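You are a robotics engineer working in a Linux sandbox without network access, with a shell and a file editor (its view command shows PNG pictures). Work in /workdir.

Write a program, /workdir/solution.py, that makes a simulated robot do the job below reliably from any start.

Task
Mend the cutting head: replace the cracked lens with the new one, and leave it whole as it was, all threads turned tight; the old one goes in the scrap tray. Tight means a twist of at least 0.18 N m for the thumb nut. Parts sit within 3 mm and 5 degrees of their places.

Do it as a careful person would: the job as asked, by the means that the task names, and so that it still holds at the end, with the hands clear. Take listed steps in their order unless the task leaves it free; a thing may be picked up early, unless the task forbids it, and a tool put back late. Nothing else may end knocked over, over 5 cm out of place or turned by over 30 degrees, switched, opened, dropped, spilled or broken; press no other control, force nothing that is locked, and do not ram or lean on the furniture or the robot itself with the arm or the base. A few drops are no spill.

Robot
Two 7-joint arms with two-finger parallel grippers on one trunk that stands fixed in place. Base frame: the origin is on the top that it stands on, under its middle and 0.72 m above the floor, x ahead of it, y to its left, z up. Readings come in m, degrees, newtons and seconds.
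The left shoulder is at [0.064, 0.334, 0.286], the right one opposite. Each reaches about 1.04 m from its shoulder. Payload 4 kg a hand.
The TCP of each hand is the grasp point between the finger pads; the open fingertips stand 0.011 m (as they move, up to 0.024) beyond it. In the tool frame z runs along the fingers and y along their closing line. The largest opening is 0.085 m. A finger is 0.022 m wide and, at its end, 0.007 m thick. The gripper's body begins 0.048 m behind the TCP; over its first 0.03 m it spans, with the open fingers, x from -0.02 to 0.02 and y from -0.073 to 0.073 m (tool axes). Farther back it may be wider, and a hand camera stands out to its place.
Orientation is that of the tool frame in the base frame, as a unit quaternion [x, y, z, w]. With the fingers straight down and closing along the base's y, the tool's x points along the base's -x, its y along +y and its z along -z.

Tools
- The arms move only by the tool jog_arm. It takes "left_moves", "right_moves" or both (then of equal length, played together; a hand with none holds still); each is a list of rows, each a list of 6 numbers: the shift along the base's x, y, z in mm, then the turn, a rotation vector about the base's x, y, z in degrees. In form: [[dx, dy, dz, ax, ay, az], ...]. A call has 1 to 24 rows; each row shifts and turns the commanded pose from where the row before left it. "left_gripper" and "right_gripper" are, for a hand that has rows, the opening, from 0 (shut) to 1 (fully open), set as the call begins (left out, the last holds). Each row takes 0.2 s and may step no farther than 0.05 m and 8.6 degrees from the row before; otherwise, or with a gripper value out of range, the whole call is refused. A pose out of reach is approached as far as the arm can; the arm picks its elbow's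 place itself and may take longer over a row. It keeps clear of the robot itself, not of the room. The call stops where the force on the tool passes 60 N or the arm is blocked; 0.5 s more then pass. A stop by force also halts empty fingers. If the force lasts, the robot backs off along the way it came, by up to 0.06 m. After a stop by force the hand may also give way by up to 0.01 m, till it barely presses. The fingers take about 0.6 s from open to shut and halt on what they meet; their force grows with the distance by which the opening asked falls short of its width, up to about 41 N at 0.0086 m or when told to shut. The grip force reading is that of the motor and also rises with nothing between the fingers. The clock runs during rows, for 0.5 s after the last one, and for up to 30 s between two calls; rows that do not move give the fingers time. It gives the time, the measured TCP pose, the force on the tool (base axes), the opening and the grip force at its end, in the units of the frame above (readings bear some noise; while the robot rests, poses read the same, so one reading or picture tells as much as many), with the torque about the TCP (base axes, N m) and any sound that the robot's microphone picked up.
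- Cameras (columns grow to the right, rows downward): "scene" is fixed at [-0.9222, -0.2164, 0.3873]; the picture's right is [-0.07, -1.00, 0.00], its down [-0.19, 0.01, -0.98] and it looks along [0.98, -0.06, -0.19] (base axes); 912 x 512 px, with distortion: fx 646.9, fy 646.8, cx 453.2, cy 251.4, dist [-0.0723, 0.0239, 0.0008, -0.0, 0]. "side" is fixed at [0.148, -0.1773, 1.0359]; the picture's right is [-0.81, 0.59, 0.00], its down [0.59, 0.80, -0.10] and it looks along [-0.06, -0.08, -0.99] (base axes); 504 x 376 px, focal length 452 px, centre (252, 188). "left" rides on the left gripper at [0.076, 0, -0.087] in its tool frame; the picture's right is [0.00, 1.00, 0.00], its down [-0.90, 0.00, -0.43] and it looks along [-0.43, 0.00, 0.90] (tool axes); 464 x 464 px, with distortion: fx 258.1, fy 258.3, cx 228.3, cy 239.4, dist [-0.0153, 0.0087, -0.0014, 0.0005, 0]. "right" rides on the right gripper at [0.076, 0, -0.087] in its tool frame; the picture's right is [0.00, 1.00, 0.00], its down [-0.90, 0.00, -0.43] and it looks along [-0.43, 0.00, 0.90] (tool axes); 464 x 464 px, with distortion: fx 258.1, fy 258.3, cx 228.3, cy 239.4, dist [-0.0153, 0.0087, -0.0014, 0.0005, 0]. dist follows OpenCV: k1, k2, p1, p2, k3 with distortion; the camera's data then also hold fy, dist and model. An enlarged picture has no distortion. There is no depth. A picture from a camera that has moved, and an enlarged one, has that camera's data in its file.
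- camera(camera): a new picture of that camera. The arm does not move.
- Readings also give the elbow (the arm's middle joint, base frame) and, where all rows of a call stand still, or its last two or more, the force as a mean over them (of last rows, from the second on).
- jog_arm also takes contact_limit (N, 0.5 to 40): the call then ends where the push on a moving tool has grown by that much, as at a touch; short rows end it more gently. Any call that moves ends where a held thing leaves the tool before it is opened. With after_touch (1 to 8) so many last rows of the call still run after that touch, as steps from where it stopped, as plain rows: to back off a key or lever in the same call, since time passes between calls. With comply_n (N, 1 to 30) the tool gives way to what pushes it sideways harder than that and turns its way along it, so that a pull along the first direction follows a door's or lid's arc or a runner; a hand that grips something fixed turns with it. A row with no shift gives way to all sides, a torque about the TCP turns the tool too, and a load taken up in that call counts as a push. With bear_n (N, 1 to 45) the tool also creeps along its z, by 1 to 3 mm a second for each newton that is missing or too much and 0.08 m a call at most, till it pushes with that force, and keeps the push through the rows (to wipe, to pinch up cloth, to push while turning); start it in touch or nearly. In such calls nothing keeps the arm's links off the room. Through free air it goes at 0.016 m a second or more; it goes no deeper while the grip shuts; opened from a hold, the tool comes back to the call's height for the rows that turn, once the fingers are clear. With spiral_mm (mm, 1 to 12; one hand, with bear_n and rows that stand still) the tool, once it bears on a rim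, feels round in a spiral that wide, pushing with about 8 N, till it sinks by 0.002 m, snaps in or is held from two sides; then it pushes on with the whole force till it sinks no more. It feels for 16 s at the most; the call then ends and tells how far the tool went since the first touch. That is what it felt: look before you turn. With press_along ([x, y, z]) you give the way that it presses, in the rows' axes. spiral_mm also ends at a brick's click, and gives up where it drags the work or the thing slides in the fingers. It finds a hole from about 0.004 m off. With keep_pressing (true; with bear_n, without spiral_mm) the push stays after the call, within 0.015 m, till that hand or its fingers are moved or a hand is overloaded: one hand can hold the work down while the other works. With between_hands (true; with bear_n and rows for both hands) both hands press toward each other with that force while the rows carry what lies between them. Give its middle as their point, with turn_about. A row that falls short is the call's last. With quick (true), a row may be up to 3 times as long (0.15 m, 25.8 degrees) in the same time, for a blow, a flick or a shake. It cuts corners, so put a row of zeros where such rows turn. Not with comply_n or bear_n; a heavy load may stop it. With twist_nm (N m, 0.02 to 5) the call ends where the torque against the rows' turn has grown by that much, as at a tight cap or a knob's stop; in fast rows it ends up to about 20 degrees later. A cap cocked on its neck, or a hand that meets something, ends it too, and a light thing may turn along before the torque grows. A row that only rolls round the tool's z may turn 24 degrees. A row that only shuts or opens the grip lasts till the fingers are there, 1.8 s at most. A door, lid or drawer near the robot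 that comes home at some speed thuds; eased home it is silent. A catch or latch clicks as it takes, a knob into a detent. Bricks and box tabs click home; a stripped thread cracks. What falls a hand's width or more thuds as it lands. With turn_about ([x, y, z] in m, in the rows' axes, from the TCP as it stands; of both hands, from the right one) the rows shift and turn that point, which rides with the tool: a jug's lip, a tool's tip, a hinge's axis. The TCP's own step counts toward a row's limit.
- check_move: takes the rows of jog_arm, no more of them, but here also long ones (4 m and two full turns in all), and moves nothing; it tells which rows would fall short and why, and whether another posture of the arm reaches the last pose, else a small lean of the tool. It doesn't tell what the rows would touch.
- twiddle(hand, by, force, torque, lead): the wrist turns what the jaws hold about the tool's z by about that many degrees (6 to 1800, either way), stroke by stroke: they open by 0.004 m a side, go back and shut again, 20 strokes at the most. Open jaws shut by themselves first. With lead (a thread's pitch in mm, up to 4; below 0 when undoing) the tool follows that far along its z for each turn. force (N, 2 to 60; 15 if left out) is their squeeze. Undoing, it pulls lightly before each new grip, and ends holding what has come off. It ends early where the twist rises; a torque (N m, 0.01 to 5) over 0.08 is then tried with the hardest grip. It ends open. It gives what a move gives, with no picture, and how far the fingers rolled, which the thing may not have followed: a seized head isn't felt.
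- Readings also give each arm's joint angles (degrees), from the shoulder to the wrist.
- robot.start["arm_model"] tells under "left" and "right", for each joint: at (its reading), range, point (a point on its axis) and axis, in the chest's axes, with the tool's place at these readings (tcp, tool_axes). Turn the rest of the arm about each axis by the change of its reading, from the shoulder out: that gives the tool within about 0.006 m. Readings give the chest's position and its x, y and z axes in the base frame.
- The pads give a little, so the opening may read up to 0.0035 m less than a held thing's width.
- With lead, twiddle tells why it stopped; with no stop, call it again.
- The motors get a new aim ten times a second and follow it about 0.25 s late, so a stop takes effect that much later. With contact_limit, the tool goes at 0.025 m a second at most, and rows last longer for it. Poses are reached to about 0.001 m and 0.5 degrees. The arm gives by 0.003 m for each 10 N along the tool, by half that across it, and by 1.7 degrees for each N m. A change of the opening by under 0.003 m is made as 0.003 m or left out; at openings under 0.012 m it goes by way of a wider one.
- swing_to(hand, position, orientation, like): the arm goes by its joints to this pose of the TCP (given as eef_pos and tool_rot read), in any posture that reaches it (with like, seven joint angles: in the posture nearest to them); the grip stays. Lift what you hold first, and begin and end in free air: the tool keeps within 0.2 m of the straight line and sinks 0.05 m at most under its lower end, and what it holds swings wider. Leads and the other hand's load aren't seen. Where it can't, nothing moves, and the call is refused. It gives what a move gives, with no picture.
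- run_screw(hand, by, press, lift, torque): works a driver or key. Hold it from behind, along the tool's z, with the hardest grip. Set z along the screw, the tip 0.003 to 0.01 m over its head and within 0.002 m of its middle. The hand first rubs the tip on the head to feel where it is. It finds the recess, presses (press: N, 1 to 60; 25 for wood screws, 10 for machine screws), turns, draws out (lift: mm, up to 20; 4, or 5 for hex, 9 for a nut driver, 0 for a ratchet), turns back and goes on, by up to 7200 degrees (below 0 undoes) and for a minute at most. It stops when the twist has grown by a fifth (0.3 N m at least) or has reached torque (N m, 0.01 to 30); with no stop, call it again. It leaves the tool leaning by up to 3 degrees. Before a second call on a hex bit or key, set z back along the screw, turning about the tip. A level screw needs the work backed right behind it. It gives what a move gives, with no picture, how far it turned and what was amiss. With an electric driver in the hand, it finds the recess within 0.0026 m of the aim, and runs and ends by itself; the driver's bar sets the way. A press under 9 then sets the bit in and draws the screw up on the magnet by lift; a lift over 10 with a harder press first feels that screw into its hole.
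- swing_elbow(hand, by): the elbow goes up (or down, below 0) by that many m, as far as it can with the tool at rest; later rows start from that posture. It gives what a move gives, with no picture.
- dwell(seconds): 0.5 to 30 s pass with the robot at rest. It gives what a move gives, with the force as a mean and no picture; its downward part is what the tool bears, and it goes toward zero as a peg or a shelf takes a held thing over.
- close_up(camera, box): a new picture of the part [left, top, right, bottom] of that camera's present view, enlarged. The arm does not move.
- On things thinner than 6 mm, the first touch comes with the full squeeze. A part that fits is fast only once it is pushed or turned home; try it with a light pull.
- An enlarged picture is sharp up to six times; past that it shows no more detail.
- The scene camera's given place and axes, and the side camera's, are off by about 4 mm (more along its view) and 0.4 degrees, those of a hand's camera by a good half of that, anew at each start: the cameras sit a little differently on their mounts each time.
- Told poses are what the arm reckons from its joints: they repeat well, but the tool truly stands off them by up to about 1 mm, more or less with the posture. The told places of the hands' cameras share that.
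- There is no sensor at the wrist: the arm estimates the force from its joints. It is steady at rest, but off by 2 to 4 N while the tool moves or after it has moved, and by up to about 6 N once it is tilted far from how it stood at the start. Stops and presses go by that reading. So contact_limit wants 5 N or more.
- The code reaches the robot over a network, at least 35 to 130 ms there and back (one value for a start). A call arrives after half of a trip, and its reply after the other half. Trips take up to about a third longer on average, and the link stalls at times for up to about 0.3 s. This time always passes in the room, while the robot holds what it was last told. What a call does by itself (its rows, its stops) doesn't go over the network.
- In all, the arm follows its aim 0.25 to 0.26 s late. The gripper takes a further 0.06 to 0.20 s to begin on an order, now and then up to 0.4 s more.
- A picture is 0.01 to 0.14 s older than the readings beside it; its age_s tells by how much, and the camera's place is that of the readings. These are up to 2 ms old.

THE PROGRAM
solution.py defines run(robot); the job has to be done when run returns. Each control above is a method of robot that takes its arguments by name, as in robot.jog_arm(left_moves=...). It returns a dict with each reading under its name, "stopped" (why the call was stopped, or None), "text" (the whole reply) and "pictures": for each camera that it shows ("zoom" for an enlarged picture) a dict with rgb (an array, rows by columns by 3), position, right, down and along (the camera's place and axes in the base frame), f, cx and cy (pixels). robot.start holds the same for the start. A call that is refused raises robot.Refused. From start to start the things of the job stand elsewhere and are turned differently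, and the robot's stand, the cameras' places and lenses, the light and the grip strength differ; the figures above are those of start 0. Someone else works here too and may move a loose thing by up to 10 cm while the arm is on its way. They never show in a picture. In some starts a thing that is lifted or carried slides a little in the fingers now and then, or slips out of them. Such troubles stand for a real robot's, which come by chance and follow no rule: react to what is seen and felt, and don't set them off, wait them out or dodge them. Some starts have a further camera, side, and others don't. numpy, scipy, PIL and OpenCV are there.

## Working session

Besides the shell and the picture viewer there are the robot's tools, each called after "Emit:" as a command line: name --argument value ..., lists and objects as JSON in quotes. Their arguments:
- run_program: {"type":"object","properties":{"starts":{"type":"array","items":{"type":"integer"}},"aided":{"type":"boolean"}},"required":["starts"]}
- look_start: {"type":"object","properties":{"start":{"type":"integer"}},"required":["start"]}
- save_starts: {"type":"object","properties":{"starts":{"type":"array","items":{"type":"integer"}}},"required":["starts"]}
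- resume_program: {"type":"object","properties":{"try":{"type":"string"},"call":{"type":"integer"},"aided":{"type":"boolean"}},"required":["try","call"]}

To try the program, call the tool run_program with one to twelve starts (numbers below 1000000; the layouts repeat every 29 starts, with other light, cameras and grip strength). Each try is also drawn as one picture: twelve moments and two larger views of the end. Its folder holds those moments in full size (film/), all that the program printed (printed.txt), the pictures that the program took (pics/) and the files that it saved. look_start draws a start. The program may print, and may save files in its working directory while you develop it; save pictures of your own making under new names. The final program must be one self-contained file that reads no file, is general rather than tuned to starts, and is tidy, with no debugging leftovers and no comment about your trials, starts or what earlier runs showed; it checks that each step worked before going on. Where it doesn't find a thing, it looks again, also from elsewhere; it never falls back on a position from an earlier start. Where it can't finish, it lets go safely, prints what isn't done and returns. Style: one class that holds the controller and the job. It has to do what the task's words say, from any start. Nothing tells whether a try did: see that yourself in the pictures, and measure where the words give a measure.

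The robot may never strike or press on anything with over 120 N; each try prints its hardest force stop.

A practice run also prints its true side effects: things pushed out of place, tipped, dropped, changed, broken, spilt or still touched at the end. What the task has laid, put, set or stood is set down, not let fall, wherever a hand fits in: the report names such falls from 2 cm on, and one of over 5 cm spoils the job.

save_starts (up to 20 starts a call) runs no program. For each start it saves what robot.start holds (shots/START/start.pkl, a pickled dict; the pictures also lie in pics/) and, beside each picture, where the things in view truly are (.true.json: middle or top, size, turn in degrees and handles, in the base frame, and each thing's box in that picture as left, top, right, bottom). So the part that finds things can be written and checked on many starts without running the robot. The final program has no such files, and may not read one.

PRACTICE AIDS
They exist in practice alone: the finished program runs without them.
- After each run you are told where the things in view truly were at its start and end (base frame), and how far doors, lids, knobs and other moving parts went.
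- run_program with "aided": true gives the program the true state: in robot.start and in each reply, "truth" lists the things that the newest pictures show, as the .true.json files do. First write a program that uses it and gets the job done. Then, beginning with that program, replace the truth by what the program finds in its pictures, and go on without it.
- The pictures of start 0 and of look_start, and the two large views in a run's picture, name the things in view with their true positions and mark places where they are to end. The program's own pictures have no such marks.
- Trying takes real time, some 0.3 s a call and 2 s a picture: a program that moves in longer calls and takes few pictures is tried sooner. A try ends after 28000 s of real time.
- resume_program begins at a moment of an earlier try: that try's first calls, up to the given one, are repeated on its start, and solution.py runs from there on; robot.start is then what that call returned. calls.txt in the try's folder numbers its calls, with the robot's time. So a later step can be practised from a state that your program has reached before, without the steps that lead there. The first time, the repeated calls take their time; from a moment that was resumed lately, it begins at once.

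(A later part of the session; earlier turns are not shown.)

```bash
cd /workdir; wc -l dev/main.py; sed -n 1,420p dev/main.py
```

```text
1130 dev/main.py
"""Mend the cutting head: take it apart, swap the lens, build it up again and tighten the nuts.

Lengths are in m and angles in degrees. A pose is a 4 x 4 matrix; a state is the same as
(x, y, z, yaw, pitch, roll). A part's frame lies in the middle of its underside. A hand's frame
lies in its TCP, with z toward the wrist and x toward the camera. An outline is a rounded
rectangle: (half length, half width, corner radius).
"""
import itertools
import re
from types import SimpleNamespace

import cv2
import numpy as np
from scipy.ndimage import distance_transform_edt, gaussian_filter1d
from scipy.optimize import least_squares
from scipy.spatial.distance import cdist
from scipy.spatial.transform import Rotation

# The robot.
SIDE = {'left': 1, 'right': -1}
OTHER = {'left': 'right', 'right': 'left'}
UPPER_ARM, FOREARM, WRIST = 0.4207, 0.3144, 0.3095
FULL_OPENING, OPENING, STROKE_OPENING = 0.085, 0.044, 0.034
FINGERTIP, PAD = 0.0235, 0.016
CAMERA = np.array([0.076, 0.0, 0.087])
STATIONS = ((0.34, 0.24, -10), (0.30, 0.21, -85), (0.36, 0.45, 50), (0.52, 0.22, -10), (0.2, 0.66, 120))
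STATION_HEIGHT = 0.40
FOLDED = np.array([0, -25, 110, 80, 23, 92, 0])

# The things.
PLATE = (0.04608, 0.01808, 0.0083)
KNOB, SHANK, HOLE = (0.0128,) * 3, (0.0065,) * 3, (0.0033,) * 3
TRAY, TRAY_INSIDE = (0.075, 0.055, 0.002), (0.067, 0.047, 0.002)
TRAY_FLOOR = 0.004
HEAD_FOOT = (((0.052, 0.039, 0.003), 0.036), ((0.074, 0.014, 0.003), 0.02))
STUD, STUD_TOP, THREAD_TOP, HEAD_TOP = 0.034, 0.094, 0.090, 0.119
LEAD = 0.001 / 360
THREAD = (THREAD_TOP - 0.084) / LEAD
TIGHT = ((12, 0.23), (36, 0.19))  # so many torque readings in a row with this mean, in N m
OVER_STUDS, OVER_BENCH = 0.110, 0.055

# Colours, once the bench is balanced to BENCH_RGB: ranges of hue, saturation and value.
BENCH_RGB = np.array([0.33, 0.49, 0.42])
COLOURS = {
    'green': ((132, 172), (0.17, 0.6), (0.17, 0.85)),
    'gold': ((36, 64), (0.33, 1), (0.3, 9)),
    'red': ((-18, 14), (0.45, 1), (0.1, 9)),
    'blue': ((200, 238), (0.45, 1), (0.3, 9)),
    'copper': ((10, 38), (0.45, 1), (0.2, 9)),
    'silver': ((-30, 330), (0, 0.17), (0.42, 9)),
    'black': ((-30, 330), (0, 1), (0, 0.3)),
}

# The map of the bench.
CELL, CORNER, CELLS = 0.0025, np.array([-0.3, -0.9]), (480, 720)
COARSE = 4
LEVELS = np.array([0, 0.015, 0.03, 0.05, 0.07, 0.09, 0.12, 0.15, 0.18, 0.21, 0.24, 0.275])


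def frame(x=0.0, y=0.0, z=0.0, yaw=0.0, pitch=0.0, roll=0.0):
    """The pose of a state; arrays give a stack of poses."""
    state = np.stack(np.broadcast_arrays(x, y, z, yaw, pitch, roll), -1).astype(float)
    pose = np.zeros(state.shape[:-1] + (4, 4))
    turn = Rotation.from_euler('ZYX', state[..., 3:].reshape(-1, 3), degrees=True)
    pose[..., :3, :3] = turn.as_matrix().reshape(state.shape[:-1] + (3, 3))
    pose[..., :3, 3] = state[..., :3]
    pose[..., 3, 3] = 1
    return pose


def state_of(pose):
    angles = np.stack([np.arctan2(pose[..., 1, 0], pose[..., 0, 0]),
                       -np.arcsin(np.clip(pose[..., 2, 0], -1, 1)),
                       np.arctan2(pose[..., 2, 1], pose[..., 2, 2])], -1)
    return np.concatenate([pose[..., :3, 3], np.degrees(angles)], -1)


def carry(pose, points):
    return np.asarray(points) @ np.swapaxes(pose[..., :3, :3], -1, -2) + pose[..., None, :3, 3]


def wrap(angle):
    return (angle + 180) % 360 - 180


def combinations(*values):
    """Every combination of the values, as one flat array for each of them."""
    return [axis.ravel() for axis in np.meshgrid(*values, indexing='ij')]


def line(start, end, step, turn):
    """States from just after start up to end, no more than a step and a turn apart."""
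    change = end - start
    count = max(1, np.ceil(np.linalg.norm(change[:3]) / step), np.ceil(np.linalg.norm(change[3:]) / turn))
    return start + change * np.arange(1, count + 1)[:, None] / count


def outside(outline, x, y):
    """How far points lie outside an outline; below 0 within it."""
    length, width, radius = outline
    x, y = np.abs(x) - length + radius, np.abs(y) - width + radius
    return np.hypot(np.maximum(x, 0), np.maximum(y, 0)) + np.minimum(np.maximum(x, y), 0) - radius


def rim(outline, z=0.0, spacing=0.003):
    """Points along an outline, and their outward normals."""
    length, width, radius = outline
    count = max(2, round(1.6 * radius / spacing))
    angles = np.radians((np.arange(4 * count) + 0.5) * 90 / count)
    normals = [np.c_[np.cos(angles), np.sin(angles)]]
    points = [np.sign(normals[0]) * (length - radius, width - radius) + radius * normals[0]]
    for normal in np.array([(1, 0), (-1, 0), (0, 1), (0, -1)]):
        half = (width if normal[0] else length) - radius
        steps = np.linspace(-half, half, round(2 * half / spacing))[:, None]
        points.append(normal * (length, width) + steps * normal[::-1])
        normals.append(normal + 0 * steps)
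    points, normals = np.vstack(points), np.vstack(normals)
    return np.c_[points, np.full(len(points), z)], np.c_[normals, np.zeros(len(points))]


def project(picture, points):
    ray = points - picture['position']
    depth = np.maximum(ray @ picture['along'], 1e-3)
    x, y = ray @ picture['right'] / depth, ray @ picture['down'] / depth
    k1, k2, p1, p2, k3 = picture.get('dist', np.zeros(5))
    x, y = np.clip(x, -2, 2), np.clip(y, -2, 2)
    r = x * x + y * y
    gain = 1 + r * (k1 + r * (k2 + r * k3))
    u = x * gain + 2 * p1 * x * y + p2 * (r + 2 * x * x)
    v = y * gain + 2 * p2 * x * y + p1 * (r + 2 * y * y)
    return np.stack([picture['cx'] + picture['f'] * u, picture['cy'] + picture.get('fy', picture['f']) * v], -1)


def sample(image, pixels, border=cv2.BORDER_CONSTANT):
    pixels = pixels.astype(np.float32)
    return cv2.remap(image, pixels[..., 0], pixels[..., 1], cv2.INTER_LINEAR, borderMode=border)


def look_up(grid, points):
    index = np.clip(np.rint((points[..., :2] - CORNER) / CELL).astype(int), 0, np.array(CELLS) - 1)
    return grid[index[..., 0], index[..., 1]]


def stamp(grid, points, value):
    """Fill the convex hull of the points in a map."""
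    corners = np.rint((points[:, :2] - CORNER) / CELL).astype(np.int32)[:, ::-1]
    cv2.fillConvexPoly(grid, cv2.convexHull(np.ascontiguousarray(corners)), float(value))


def widen(grid, margin):
    size = 2 * round(margin / CELL) + 1
    return cv2.dilate(grid, cv2.getStructuringElement(cv2.MORPH_ELLIPSE, (size, size)))


class HeadMender:
    """Controls both arms and does the job."""

    def __init__(self, robot):
        self.robot = robot
        self.reading = dict(robot.start)
        self.chest = np.array(robot.start['chest position'])
        self.shoulder = {hand: self.chest + robot.start['arm_model'][hand]['point'][1] for hand in SIDE}
        self.aim = {hand: self.measured(hand) for hand in SIDE}
        self.hand = None
        self.folded = {}
        self.rest = {}
        self.held = None
        self.grasp = None
        self.hand_points = self.hand_model()

        self.balance = {}
        self.camera_error = {}
        self.head_measured_by = None
        x, y = np.meshgrid(*(CORNER[i] + CELL * np.arange(CELLS[i]) for i in (0, 1)), indexing='ij')
        self.ground = np.stack([x, y, 0 * x], -1)
        self.relief = np.full(CELLS, LEVELS[-1], np.float32)
        self.bench = np.zeros(CELLS, np.float32)

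        self.head = self.thing('cutting head', 'silver', PLATE, 0.084)
        self.tray = self.thing('scrap tray', 'red', TRAY, 0.03)
        self.old_lens = self.thing('cracked lens', 'gold', PLATE, 0.012, frame(z=0.036))
        self.new_lens = self.thing('new lens', 'gold', PLATE, 0.012, frame(z=0.036))
        self.covers = [self.thing('spacer plate', 'red', PLATE, 0.010, frame(z=0.048)),
                       self.thing('window cell', 'blue', PLATE, 0.012, frame(z=0.058)),
                       self.thing('nozzle block', 'silver', PLATE, 0.014, frame(z=0.070), top=0.033)]
        self.nuts = [self.thing(name, 'black', KNOB, 0.035, frame(x=x, z=0.084))
                     for name, x in (('first thumb nut', STUD), ('second thumb nut', -STUD))]
        self.parts = [self.old_lens, self.new_lens, *self.covers, *self.nuts]
        self.tightened = []
        self.idle_twists = {hand: [] for hand in SIDE}

    @staticmethod
    def thing(name, colour, outline, height, seat=None, top=None):
        """A thing's record; its place is 'head', 'bench', 'tray', 'hand' or None while unknown."""
        shell = np.vstack([rim(outline, z, 0.008)[0] for z in (0, top or height)])
        return SimpleNamespace(name=name, colour=colour, outline=outline, height=height, seat=seat,
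                               shell=shell, is_nut=outline == KNOB, pose=None, place=None)

    # ---------------------------------------------------------------- the job

    def mend(self):
        try:
            self.survey()
            self.choose_hand()
            for part in (*self.nuts, *self.covers[::-1]):
                self.bring(part, 'bench')
            self.bring(self.old_lens, 'tray' if self.can_bring(self.old_lens, self.hand, 'tray') else 'bench')
            for part in (self.new_lens, *self.covers, *self.nuts):
                self.bring(part, 'head')
            self.bring(self.old_lens, 'tray')
        except (RuntimeError, self.robot.Refused) as trouble:
            print(f'Stopped: {trouble}.')
        try:
            self.withdraw()
        except (RuntimeError, self.robot.Refused) as trouble:
            print(f'The hand could not withdraw: {trouble}.')
        self.report()

    def report(self):
        undone = [f'the {part.name} is not on the head' for part in self.parts[1:] if part.place != 'head']
        undone += [f'the {nut.name} is not tightened' for nut in self.nuts if nut.name not in self.tightened]
        if self.old_lens.place != 'tray':
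            undone.append('the cracked lens is not in the scrap tray')
        print('Not done: ' + '; '.join(undone) + '.' if undone else 'The cutting head is mended.')

    def withdraw(self):
        """Set down whatever is still held and take the hand clear of the work."""
        if self.hand is None:
            return
        if self.held and self.held.place == 'hand':
            self.put(self.held, 'bench')
        self.grip(OPENING)
        self.travel(self.station(self.hand, 0))

    def survey(self):
        """Look the bench over with both hand cameras, map it and find head, new lens and tray."""
        for height, radius in ((0.02, 1.0), (0.1, 0.59)):
            goals = {}
            for hand, state in self.aim.items():
                out = state[:2] - self.shoulder[hand][:2]
                place = self.shoulder[hand][:2] + out * min(1, radius / np.linalg.norm(out))
                goals[hand] = np.r_[place, np.clip(0.335, state[2], state[2] + height), state[3:]]
            self.move_both(goals)
        wanted = (self.head, self.new_lens, self.tray)
        for number in range(len(STATIONS)):
            if number >= 3 and all(thing.place for thing in wanted):
                break
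            self.move_both({hand: state_of(self.station(hand, number)) for hand in SIDE})
            for hand in SIDE:
                self.rest.setdefault(hand, self.reading[hand + '_joint angles'])
                picture = self.look(hand)
                for thing in wanted:
                    if thing.place is None:
                        self.find(thing, picture)
        self.move_both({hand: state_of(self.station(hand, 0)) for hand in SIDE})
        for thing in wanted:
            if thing.place is None:
                raise RuntimeError(f'the {thing.name} is nowhere to be seen')
        for part in (self.old_lens, *self.covers, *self.nuts):
            part.place, part.pose = 'head', self.head.pose @ part.seat

    def choose_hand(self):
        """Work with the arm that gets at all the seats with the plainest grasps."""
        def awkwardness(hand):
            return sum(next((rank for rank, grasp in enumerate(self.grasps(part))
                             if len(self.seatings(part, hand, grasp))), 99) for part in (self.old_lens, *self.nuts))
        self.take_turn(min(SIDE, key=awkwardness), self.head.pose)

    def bring(self, part, place):
        """Get a part to the head, the bench or the tray, whatever happens to it on the way."""
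        for _ in range(8):
            if part.place is None:
                self.search(part)
            if part.place == place:
                return
            stop = self.approach(part, place)
            if self.pick(part):
                self.put(part, stop)
        if part.place != place:
            raise RuntimeError(f'the {part.name} would not go to the {place}')

    def approach(self, part, place):
        """Put a hand over the part, set for a grasp. Gives where that grasp can take the part:
        to the place itself, or to the bench, to be taken anew there."""
        for stop in dict.fromkeys((place, 'bench')):
            for hand in (self.hand, OTHER[self.hand]):
                if not self.can_bring(part, hand, stop):
                    continue
                at_head = 'head' in (part.place, stop)
                self.take_turn(hand, self.head.pose if at_head else part.pose)
                if at_head and self.head_measured_by != hand:
                    self.measure_head()
                for grasp, pose in itertools.islice(self.options(part, hand, stop), 6):
                    if self.travel(self.lifted(pose, part.place) @ grasp, pose @ grasp):
                        self.grasp, part.pose = grasp, pose
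                        return stop
        raise RuntimeError(f'neither hand gets at the {part.name}')

    def pick(self, part):
        """From over the part: take it and lift it clear. Tells whether it is held."""
        source = part.place
        if source != 'head' and not self.inspect(part):
            return False
        over = self.lifted(part.pose, source) @ self.grasp
        self.align(over)
        if self.lower(part.pose @ self.grasp, 0.005) > 0.003 or not self.take_hold(part):
            self.release()
            self.glide(over)
            return False
        if source == 'head' and part.is_nut:
            self.unscrew(part)
        part.place = 'hand'
        self.rise(self.lifted(part.pose, source)[2, 3] - self.held_pose()[2, 3])
        if self.still_held():
            return True
        if source == 'head':
            self.recheck_seat(part)
        return False

    def put(self, part, place):
        """Carry the held part to a place, set it down, let go and see that it is there."""
        for _ in range(4):
            for goal in self.goals(part, self.hand, self.grasp, place)[:6]:
                if self.travel(self.lifted(goal, place) @ self.grasp, goal @ self.grasp):
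                    break
            else:
                place = 'bench'
                continue
            if not self.still_held():
                return
            self.measure_grasp(part)
            if place == 'tray' and not self.tray_in_place():
                continue
            over = self.lifted(goal, place) @ self.grasp
            self.align(over)
            arrived = self.thread_on(part, goal) if place == 'head' else self.set_down(goal)
            if arrived:
                x, y, z, yaw = state_of(goal)[:4]
                part.place, part.pose = place, frame(x, y, TRAY_FLOOR if place == 'tray' else z, yaw)
                if place == 'head' and part.is_nut and not self.screw(part):
                    part.place = None
                self.release()
            self.rise(over[2, 3] - self.aim[self.hand][2])
            if arrived and part.place:
                self.inspect(part)
            if arrived or not self.still_held():
                return
        raise RuntimeError(f'the {part.name} could not be set down')

    def set_down(self, goal):
        return self.lower(frame(z=-0.001) @ goal @ self.grasp, 0.005) < 0.004

    def thread_on(self, part, seat):
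        """Lower the held part over the studs: a plate onto its seat, a nut to the start of the thread."""
        def at(height):
            return frame(z=height - seat[2, 3]) @ seat @ self.grasp
        self.align(at(STUD_TOP + 0.004))
        if self.lower(at(THREAD_TOP - 0.002), 0.0015) > 0.0035 and self.holding():
            self.drive(np.tile(self.aim[self.hand], (3, 1)), bear_n=8, spiral_mm=4)
            self.aim[self.hand] = self.measured(self.hand)
        if not self.holding() or self.held_pose()[2, 3] > THREAD_TOP + 0.002:
            return False
        if part.is_nut:
            return True
        down = frame(*self.aim[self.hand])
        down[2, 3] = at(seat[2, 3] - 0.0015)[2, 3]
        return self.lower(down, 0.004, 12) < 0.004

    def recheck_seat(self, part):
        """A part that left the fingers over the studs may have slid back onto them."""
        part.place, part.pose = 'head', self.head.pose @ part.seat
        self.inspect(part)

    def tray_in_place(self):
        before = self.tray.pose
        if not self.inspect(self.tray):
            self.search(self.tray)
        return np.abs(carry(before, self.tray.shell) - carry(self.tray.pose, self.tray.shell)).max() < 0.004

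    # ---------------------------------------------------------------- threads

    def unscrew(self, nut):
        """Turn the gripped nut stroke by stroke till it lifts off its stud. Tells whether it is held."""
        low, high = self.arc(nut, self.hand, self.grasp)
        turned = 0
        for _ in range(80):
            turned += self.turn(self.stroke(high, LEAD))
            if turned > THREAD - 100 and self.comes_free():
                return True
            if turned > 2 * THREAD:
                break
            if not self.regrip(nut, low, min(turned, THREAD) * LEAD):
                return False
        raise RuntimeError(f'the {nut.name} does not come off')

    def screw(self, nut):
        """Run the gripped nut down its thread, then go on in small steps till it is tight. The torque
        readings are noisy, so many are averaged. Tells whether the nut stayed on its stud."""
        low, high = self.arc(nut, self.hand, self.grasp)
        turned, caught, twists = 0, False, []
        for _ in range(80):
            if turned < THREAD - 150:
                turned += self.turn(self.stroke(max(low, self.aim[self.hand][3] + turned - THREAD + 100), LEAD))
            if turned > 450 and not caught:
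                caught = not self.comes_free()
                if not caught:
                    turned = 0
                    self.lower(frame(z=-0.006) @ frame(*self.aim[self.hand]), 0.0015)
            for state in self.stroke(low, LEAD, 8) if turned >= THREAD - 150 else ():
                turned += self.turn([state])
                twists.append(self.twist() - np.mean(self.idle_twists[self.hand]))
                if any(len(twists) >= count and np.mean(twists[-count:]) >= twist for count, twist in TIGHT):
                    self.tightened.append(nut.name)
                    return True
            if turned > 2 * THREAD:
                break
            if not self.regrip(nut, high, max(THREAD - turned, 0) * LEAD):
                return False
        raise RuntimeError(f'the {nut.name} does not get tight')
```

```bash
cd /workdir; sed -n 420,760p dev/main.py
```

```text
    def twist(self):
        return self.reading[self.hand + '_ft_torque'][2]

    def stroke(self, yaw, lead=0.0, rate=14):
        """States that turn the hand about the nut's axis toward a yaw, as far as the arm can, following the lead."""
        start = self.aim[self.hand]
        upright = abs(state_of(self.grasp)[4]) < 1
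        axis = start[:2] if upright else (frame(*start) @ np.linalg.inv(self.grasp))[:2, 3]
        count = 1 + int(abs(yaw - start[3]) / (rate if upright else 8))
        angles = np.linspace(0, yaw - start[3], count + 1)[1:25]
        states = state_of(frame(*axis, angles * lead, angles) @ frame(*-axis) @ frame(*start))
        states[:, 3] = start[3] + angles
        short = self.first_short(states)
        return states if short is None else states[:max(short - 1, 0)]

    def turn(self, states):
        """Go through the states; gives the angle turned."""
        yaw = self.aim[self.hand][3]
        self.drive(states)
        return abs(self.aim[self.hand][3] - yaw)

    def regrip(self, nut, yaw, height):
        """Let go of the nut, turn back to a yaw and take it again, at a height over its seat."""
        self.grip(STROKE_OPENING)
        self.idle_twists[self.hand].append(self.twist())
        self.grasp = min(self.grasps(nut), key=lambda grasp: np.abs(grasp - self.grasp)[:3, :3].sum())
        self.turn(self.stroke(yaw))
        self.idle_twists[self.hand].append(self.twist())
        self.resync()
        self.raise_elbow()
        x, y, z = (self.head.pose @ nut.seat)[:3, 3]
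        self.align(frame(x, y, z + height, self.aim[self.hand][3]) @ self.grasp, 0.001)
        return self.take_hold(nut)

    def comes_free(self):
        """Pull lightly on the gripped nut; go back down if the thread holds it."""
        start, height = self.aim[self.hand], self.measured(self.hand)[2]
        self.drive(line(start, start + (0, 0, 0.004, 0, 0, 0), 0.002, 8))
        if self.measured(self.hand)[2] - height > 0.002:
            return True
        self.drive([start])
        return False

    # ---------------------------------------------------------------- choosing grasps and places

    @staticmethod
    def grasps(part):
        """Poses of the hand in the part's frame, the plainest first."""
        if part.is_nut:
            return frame(z=0.029, pitch=np.array([0, -6, 6, -12, 12])) @ frame(z=PAD)
        pitch, shift = combinations([0, -6, 6, -12, 12, -18, 18], [0, -0.012, 0.012])
        order = np.argsort(np.abs(pitch) + 700 * np.abs(shift), kind='stable')
        height = 0.0105 + 0.011 * np.sin(np.radians(np.abs(pitch)))
        return (frame(x=shift, z=height, pitch=pitch) @ frame(z=PAD))[order]

    @staticmethod
    def lifted(pose, place):
        return frame(z=OVER_STUDS - pose[..., 2, 3] if place == 'head' else OVER_BENCH) @ pose

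    def can_bring(self, part, hand, place):
        return next(self.options(part, hand, place), None) is not None

    def options(self, part, hand, place):
        """Grasps that suit the part both where it is and at the place, each with the part's pose
        turned the way in which the hand takes it."""
        heights = self.terrain(without=part)
        for grasp in self.grasps(part):
            if part.place == 'head':
                poses = self.seatings(part, hand, grasp, undo=True)
            else:
                poses = part.pose @ frame(yaw=np.arange(0, 360, 20 if part.is_nut else 180))
                poses = self.handiest(hand, poses[self.workable(hand, poses, grasp, part.place, heights)], grasp,
                                      widen(heights, 0.012))
            if len(poses) and len(self.goals(part, hand, grasp, place)):
                for pose in poses[:2]:
                    yield grasp, pose

    def goals(self, part, hand, grasp, place):
        """Poses at a place in which a part so grasped can be set down, the best first."""
        return {'head': self.seatings, 'bench': self.parkings, 'tray': self.scrappings}[place](part, hand, grasp)

    def seatings(self, part, hand, grasp, undo=False):
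        seat = self.head.pose @ part.seat
        if part.is_nut:
            low, high = self.arc(part, hand, grasp)
            yaws = np.arange(low, high - 75, 25) if undo else np.arange(high, low + 75, -25)
            return frame(*seat[:3, 3], yaws) if len(yaws) else []
        poses = seat @ frame(yaw=np.array([0, 180]))
        heights = self.terrain(without=self.head)
        return self.handiest(hand, poses[self.workable(hand, poses, grasp, 'head', heights)], grasp,
                             widen(heights, 0.012))

    def arc(self, nut, hand, grasp):
        """The widest range of yaws through which the hand can turn a nut on its stud."""
        x, y, z = (self.head.pose @ nut.seat)[:3, 3]
        yaws = self.bearing(hand, np.array([x, y])) + np.arange(-130, 131, 5)
        heights = self.terrain(without=self.head)
        heights = np.maximum(heights, widen(heights * (heights < 1), 0.008))
        good = self.workable(hand, frame(x, y, z, yaws), grasp, 'head', heights)
        runs = [list(run) for fits, run in itertools.groupby(range(len(yaws)), good.__getitem__) if fits]
        run = max(runs, key=len, default=[0])
        trim = max(len(run) - 45, 0) // 2
        return yaws[run[trim]], yaws[run[-1 - trim]]

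    def parkings(self, part, hand, grasp):
        """Roomy spots on the bare bench near the head. The cracked lens goes where both arms reach."""
        heights = self.terrain(without=part, whole_head=True)
        room = distance_transform_edt((heights == 0) & (widen(1 - self.bench, 0.02) == 0)) * CELL
        spots = self.ground[::5, ::5][room[::5, ::5] > part.outline[1] + 0.022]
        posts = [shoulder[:2] for shoulder in self.shoulder.values()] + [(0, 0)]
        spots = spots[(cdist(spots[:, :2], posts) > (0.18, 0.18, 0.15)).all(1)]
        index, yaws = combinations(np.arange(len(spots)), np.arange(0, 360, 30))
        poses = frame(*spots[index].T, yaws + state_of(self.head.pose)[3])
        spine = np.array([[-1], [0], [1]]) * (part.outline[0] - part.outline[1], 0, 0)
        gap = look_up(room, carry(poses, spine)).min(1) - part.outline[1]
        good = (gap > 0.022) & self.in_reach(hand, self.lifted(poses, 'bench') @ grasp, 0.02)
        good &= self.in_reach(hand, poses @ grasp, 0.02)
        cost = np.linalg.norm(poses[:, :2, 3] - self.head.pose[:2, 3], axis=1) + 4 * np.maximum(0.04 - gap, 0)
        cost += 0.0006 * np.abs(self.wrist_turn(hand, poses @ grasp))
        if part is self.old_lens:
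            away = np.linalg.norm(poses[:, :2, 3] - self.shoulder[OTHER[hand]][:2], axis=1)
            cost += 20 * np.maximum(np.abs(away - 0.48) - 0.2, 0)
        poses = poses[good][np.argsort(cost[good])[:600]]
        return poses[self.workable(hand, poses, grasp, 'bench', widen(heights, 0.01))][::4]

    def scrappings(self, part, hand, grasp):
        """Poses on the tray's floor, as level and as near its middle as the arm allows."""
        x, y, yaw, pitch, roll = combinations([0, -0.012, 0.012], [0, -0.008, 0.008], np.arange(0, 360, 15),
                                              [0, -6, 6], [0, -6, 6])
        poses = self.tray.pose @ frame(x, y, TRAY_FLOOR, yaw, pitch, roll)
        poses[:, 2, 3] += TRAY_FLOOR - carry(poses, part.shell)[..., 2].min(1)
        fingers = carry(grasp, self.hand_points[self.hand_points[:, 2] < 0])
        points = carry(np.linalg.inv(self.tray.pose) @ poses, np.vstack([part.shell, fingers]))
        gap = -outside(TRAY_INSIDE, points[..., 0], points[..., 1]).max(1)
        cost = np.hypot(pitch, roll) - 1000 * np.minimum(gap, 0.014) + 0.03 * np.abs(self.wrist_turn(hand, poses @ grasp))
        poses = poses[gap > 0.006][np.argsort(cost[gap > 0.006])]
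        return poses[self.workable(hand, poses, grasp, 'tray', self.terrain(without=part))][::2]

    def handiest(self, hand, poses, grasp, heights):
        """The poses in order: first those with room for the hand and with the wrist least turned."""
        cramped = self.clearance(poses @ grasp, self.hand_points, heights) < 0
        return poses[np.argsort(np.abs(self.wrist_turn(hand, poses @ grasp)) + 100 * cramped)]

    def workable(self, hand, poses, grasp, place, heights):
        """For which poses of a part the hand can come down to it without touching anything else."""
        low, high = poses @ grasp, self.lifted(poses, place) @ grasp
        good = self.in_reach(hand, low, 0.006) & self.in_reach(hand, high, 0.006)
        good[good] = self.clearance(low[good], self.hand_points, heights) > -0.001
        return good

    # ---------------------------------------------------------------- models of the robot and the bench

    @staticmethod
    def hand_model():
        """Points on the undersides of the fingers, the gripper's body, the camera and the wrist."""
        half = OPENING / 2
        slabs = ((0, -0.011, 0.011, half + 0.008), (0.015, -0.011, 0.011, half + 0.012),
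                 (0.036, -0.019, 0.019, half + 0.015), (0.048, -0.02, 0.02, half + 0.032),
                 (0.085, -0.025, 0.025, 0.069), (0.095, 0.04, 0.102, 0.024))
        points = [rim((0.046,) * 3, z, 0.012)[0] for z in (0.09, 0.2, WRIST)]
        for height, back, front, side in slabs:
            along = np.linspace(back, front, 2 + int((front - back) / 0.012))
            across = np.linspace(-side, side, 2 + int(side / 0.005))
            points.append(np.column_stack(combinations(along, across, height - FINGERTIP)))
        return np.vstack(points)

    def bearing(self, hand, points):
        out = points[..., :2] - self.shoulder[hand][:2]
        return np.degrees(np.arctan2(out[..., 1], out[..., 0]))

    def wrist_turn(self, hand, poses):
        """How far the last joint stands from the middle of its range."""
        return wrap(state_of(poses)[..., 3] - self.bearing(hand, poses[..., :3, 3] + WRIST * poses[..., :3, 2]))

    def in_reach(self, hand, poses, margin=0.0):
        """Whether the arm, elbow up, reaches the poses with a margin to spare."""
        out = poses[..., :3, 3] + WRIST * poses[..., :3, 2] - self.shoulder[hand]
        span, level = np.linalg.norm(out, axis=-1), np.linalg.norm(out[..., :2], axis=-1)
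        bend = np.arccos(np.clip((FOREARM ** 2 + span ** 2 - UPPER_ARM ** 2) / (2 * FOREARM * span), -1, 1))
        slope = np.arctan2(out[..., 2], level) - bend
        forearm = np.concatenate([out[..., :2] * (np.cos(slope) / level)[..., None], np.sin(slope)[..., None]], -1)
        wrist_free = (forearm * poses[..., :3, 2]).sum(-1) < 0.42
        turn_free = np.abs(self.wrist_turn(hand, poses)) < 165 - 1000 * margin
        return (span > 0.25 + 2 * margin) & (span < 0.731 - margin) & wrist_free & turn_free

    def terrain(self, without=None, whole_head=False):
        """A map of heights: clutter as the cameras saw it, and the known things by their shapes."""
        solids = []
        if self.tray.place:
            solids += [(carry(self.tray.pose, rim(outline)[0]), top)
                       for outline, top in ((TRAY, self.tray.height), (TRAY_INSIDE, TRAY_FLOOR))]
        others = [(rim((0.04,) * 3)[0] + shoulder, 1.0) for shoulder in self.shoulder.values()]
        others += [(rim((0.055,) * 3)[0], 0.12), (rim((0.06, 0.025, 0.02))[0] - (0.04, 0, 0), 1.0)]
        if without is not self.head:
            others += [(carry(self.head.pose, rim(outline)[0]), top)
                       for outline, top in (*HEAD_FOOT, (PLATE, HEAD_TOP if whole_head else STUD_TOP))]
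        for part in self.parts:
            if part is not without and (part.place in ('bench', 'tray') or part.place == 'head' and without is not self.head):
                points = carry(part.pose, part.shell)
                others.append((points, points[:, 2].max()))
        known = np.zeros(CELLS, np.float32)
        for points, top in solids + sorted(others, key=lambda solid: solid[1]):
            stamp(known, points, top)
        clutter = self.relief * self.bench
        for shoulder in self.shoulder.values():
            stamp(clutter, rim((0.075,) * 3)[0] + shoulder, 0)
        return np.maximum(clutter, widen(known, CELL))

    @staticmethod
    def clearance(poses, points, heights):
        points = carry(poses, points)
        return (points[..., 2] - look_up(heights, points)).min(-1)

    def carve(self, picture):
        """Nothing stands where the camera sees through to the bare bench."""
        green = cv2.morphologyEx(self.mask(picture, 'green'), cv2.MORPH_OPEN, np.ones((3, 3)))
        green = cv2.morphologyEx(green, cv2.MORPH_CLOSE, np.ones((3, 3)))
        cells = cv2.resize(self.ground, None, fx=1 / COARSE, fy=1 / COARSE, interpolation=cv2.INTER_AREA)
        for level in LEVELS[LEVELS < picture['position'][2] - 0.05]:
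            ray = cells + (0, 0, level) - picture['position']
            pixels = cv2.resize(project(picture, cells + (0, 0, level)), CELLS[::-1])
            steep = cv2.resize(np.linalg.norm(ray[..., :2], axis=-1) + 1.6 * ray[..., 2], CELLS[::-1]) < 0
            free = (sample(green, pixels) > 0.9) & steep
            self.relief[free] = np.minimum(self.relief[free], level)
        bare = cv2.erode((self.relief == 0).astype(np.uint8), np.ones((9, 9)))
        count, patches, stats, _ = cv2.connectedComponentsWithStats(bare)
        areas = stats[1:, cv2.CC_STAT_AREA]
        if count > 1:
            self.bench[:] = 0
            stamp(self.bench, self.ground[np.isin(patches, 1 + np.flatnonzero(areas > 0.1 * areas.max()))], 1)

    # ---------------------------------------------------------------- seeing

    def picture(self, hand, reply, key):
        self.reading.update(reply)
        picture = {name: np.array(value, float) for name, value in reply['pictures'][key].items()
                   if name in ('rgb', 'position', 'right', 'down', 'along', 'f', 'fy', 'cx', 'cy', 'dist')}
        picture.update(hand=hand, hand_axes=frame(*self.measured(hand))[:3, :3])
        picture['position'] += picture['hand_axes'] @ self.camera_error.get(hand, np.zeros(3))
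        rgb = picture['rgb'].astype(np.float32) / 255
        if hand not in self.balance:
            hue, saturation, value = cv2.split(cv2.cvtColor(rgb, cv2.COLOR_RGB2HSV))
            bench = (np.abs(hue - 152) < 26) & (saturation > 0.15) & (value > 0.15)
            if bench.mean() > 0.03:
                self.balance[hand] = (BENCH_RGB / np.median(rgb[bench], axis=0)).astype(np.float32)
        picture['rgb'] = rgb * self.balance.get(hand, 1)
        picture['hsv'] = cv2.cvtColor(cv2.GaussianBlur(picture['rgb'], (0, 0), 0.7), cv2.COLOR_RGB2HSV)
        picture['hsv'][..., 0] = (picture['hsv'][..., 0] + 30) % 360 - 30
        return picture

    def look(self, hand):
        picture = self.picture(hand, self.robot.camera(camera=hand), hand)
        self.carve(picture)
        return picture

    def zoom(self, hand, points, margin=0.012):
        """An enlarged picture that shows the points."""
        pixels, scale = self.framing(hand, frame(*self.measured(hand)), points)
        size = len(self.robot.start['pictures'][hand]['rgb'])
        half = np.clip(np.ptp(pixels, axis=0).max() / 2 + margin * scale, size / 12, size / 2)
        middle = np.clip((pixels.min(0) + pixels.max(0)) / 2, half, size - half)
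        box = [int(edge) for edge in (*(middle - half), *(middle + half))]
        return self.picture(hand, self.robot.close_up(camera=hand, box=box), 'zoom')

    def framing(self, hand, poses, points):
        """Where the hand's camera would show the points from these poses, and its pixels to the metre."""
        camera = dict(self.robot.start['pictures'][hand], position=CAMERA, right=np.array([0, -1, 0]),
                      down=np.array([-0.902, 0, 0.432]), along=np.array([-0.432, 0, -0.902]))
        points = carry(np.linalg.inv(poses), points)
        return project(camera, points), camera['f'] / np.linalg.norm(points - CAMERA, axis=-1).mean()

    def mask(self, picture, colour):
        low, high = np.array(COLOURS[colour], float).T
        mask = (cv2.inRange(picture['hsv'], low, high) > 0).astype(np.float32)
        return mask * (1 - self.mask(picture, 'green')) if colour == 'black' else mask

    def marks(self, thing):
        """What a thing looks like from above: (colour, height, region, share of it that is enough)."""
        if thing is self.head:
            return (('black', HEAD_TOP - 0.004, lambda x, y: np.hypot(x - STUD, y) < 0.011, 0.95),
                    ('black', HEAD_TOP - 0.004, lambda x, y: np.hypot(x + STUD, y) < 0.011, 0.95),
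                    ('copper', 0.09, lambda x, y: np.hypot(x, y) < 0.008, 0.8),
                    ('silver', 0.084, lambda x, y: outside(PLATE, x, y) < 0, 0.6),
                    ('green', 0, lambda x, y: np.abs(np.hypot(x, 1.3 * y) - 0.09) < 0.012, 0.4))
        height = 0.029 if thing.is_nut else thing.height / 2
        core = 0.014 if thing.outline == PLATE else 0
        outline = np.add(thing.outline, 0.007 if thing is self.tray else 0)
        return ((thing.colour, height, lambda x, y: (outside(outline, x, y) < 0) & (np.hypot(x, y) >= core), 1),
                ('green', height, lambda x, y: np.abs(outside(outline, x, y) - 0.011) < 0.007, 1))

    def candidates(self, thing, picture):
        """Poses on the bench at which the picture looks like the thing, the likeliest first."""
        step = 0.003
        marks = self.marks(thing)
        reach = np.arange(-1.2, 1.2, step / picture['position'][2]) * picture['position'][2]
        x, y = np.meshgrid(*(reach + middle for middle in picture['position'][:2]), indexing='ij')
        layers = [sample(self.mask(picture, colour), project(picture, np.stack([x, y, 0 * x + height], -1)))
                  for colour, height, _, _ in marks]
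        u, v = np.mgrid[-35:36, -35:36] * step
        best, best_yaw = np.zeros(x.shape), np.zeros(x.shape)
        for yaw in range(0, 180, 180 if thing.is_nut else 6):
            cos, sin = np.cos(np.radians(yaw)), np.sin(np.radians(yaw))
            score = 1
            for layer, (_, _, region, enough) in zip(layers, marks):
                kernel = region(cos * u + sin * v, cos * v - sin * u).astype(np.float32)
                score = score * np.clip(cv2.filter2D(layer, -1, kernel / kernel.sum()) / enough, 0, 1)
            best_yaw[score > best] = yaw
            best = np.maximum(best, score)
        for _ in range(3):
            at = np.unravel_index(best.argmax(), best.shape)
            if best[at] < 0.4:
                return
            yield frame(x[at], y[at], 0, best_yaw[at])
            best[np.hypot(x - x[at], y - y[at]) < thing.outline[0]] = 0

    def find(self, thing, picture):
        """Look for a thing in a picture, and make sure of it in an enlarged one."""
        for pose in self.candidates(thing, picture):
            if any(other is not thing and other.colour == thing.colour and other.place in ('bench', 'tray')
                   and np.linalg.norm(other.pose[:2, 3] - pose[:2, 3]) < 0.02 for other in self.parts):
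                continue
            close = self.zoom(picture['hand'], carry(pose, thing.shell))
            pose, quality = self.fit(thing, close, pose, (0.005, 0.005, 0, 5, 0, 0))
            if quality > 0.5 and (thing.colour != 'gold' or self.cracked(close, pose) == (thing is self.old_lens)):
                thing.pose, thing.place = pose, 'bench'
                for outline in [foot for foot, _ in HEAD_FOOT] if thing is self.head else [thing.outline]:
                    stamp(self.relief, carry(pose, rim(np.add(outline, 0.012))[0]), 0)
                return True
        return False

    def search(self, thing):
        """Find a thing that is not where it was: look from here, then from all round."""
        last = thing.pose[:3, 3] * (1, 1, 0)
        thing.place = None
        if self.find(thing, self.look(self.hand)):
            return
        for height, ahead in ((0.2, 0.06), (0.33, 0.08)):
            for view in self.views(last, height, ahead, 0.04):
                if self.travel(view) and self.find(thing, self.look(self.hand)):
                    return
```

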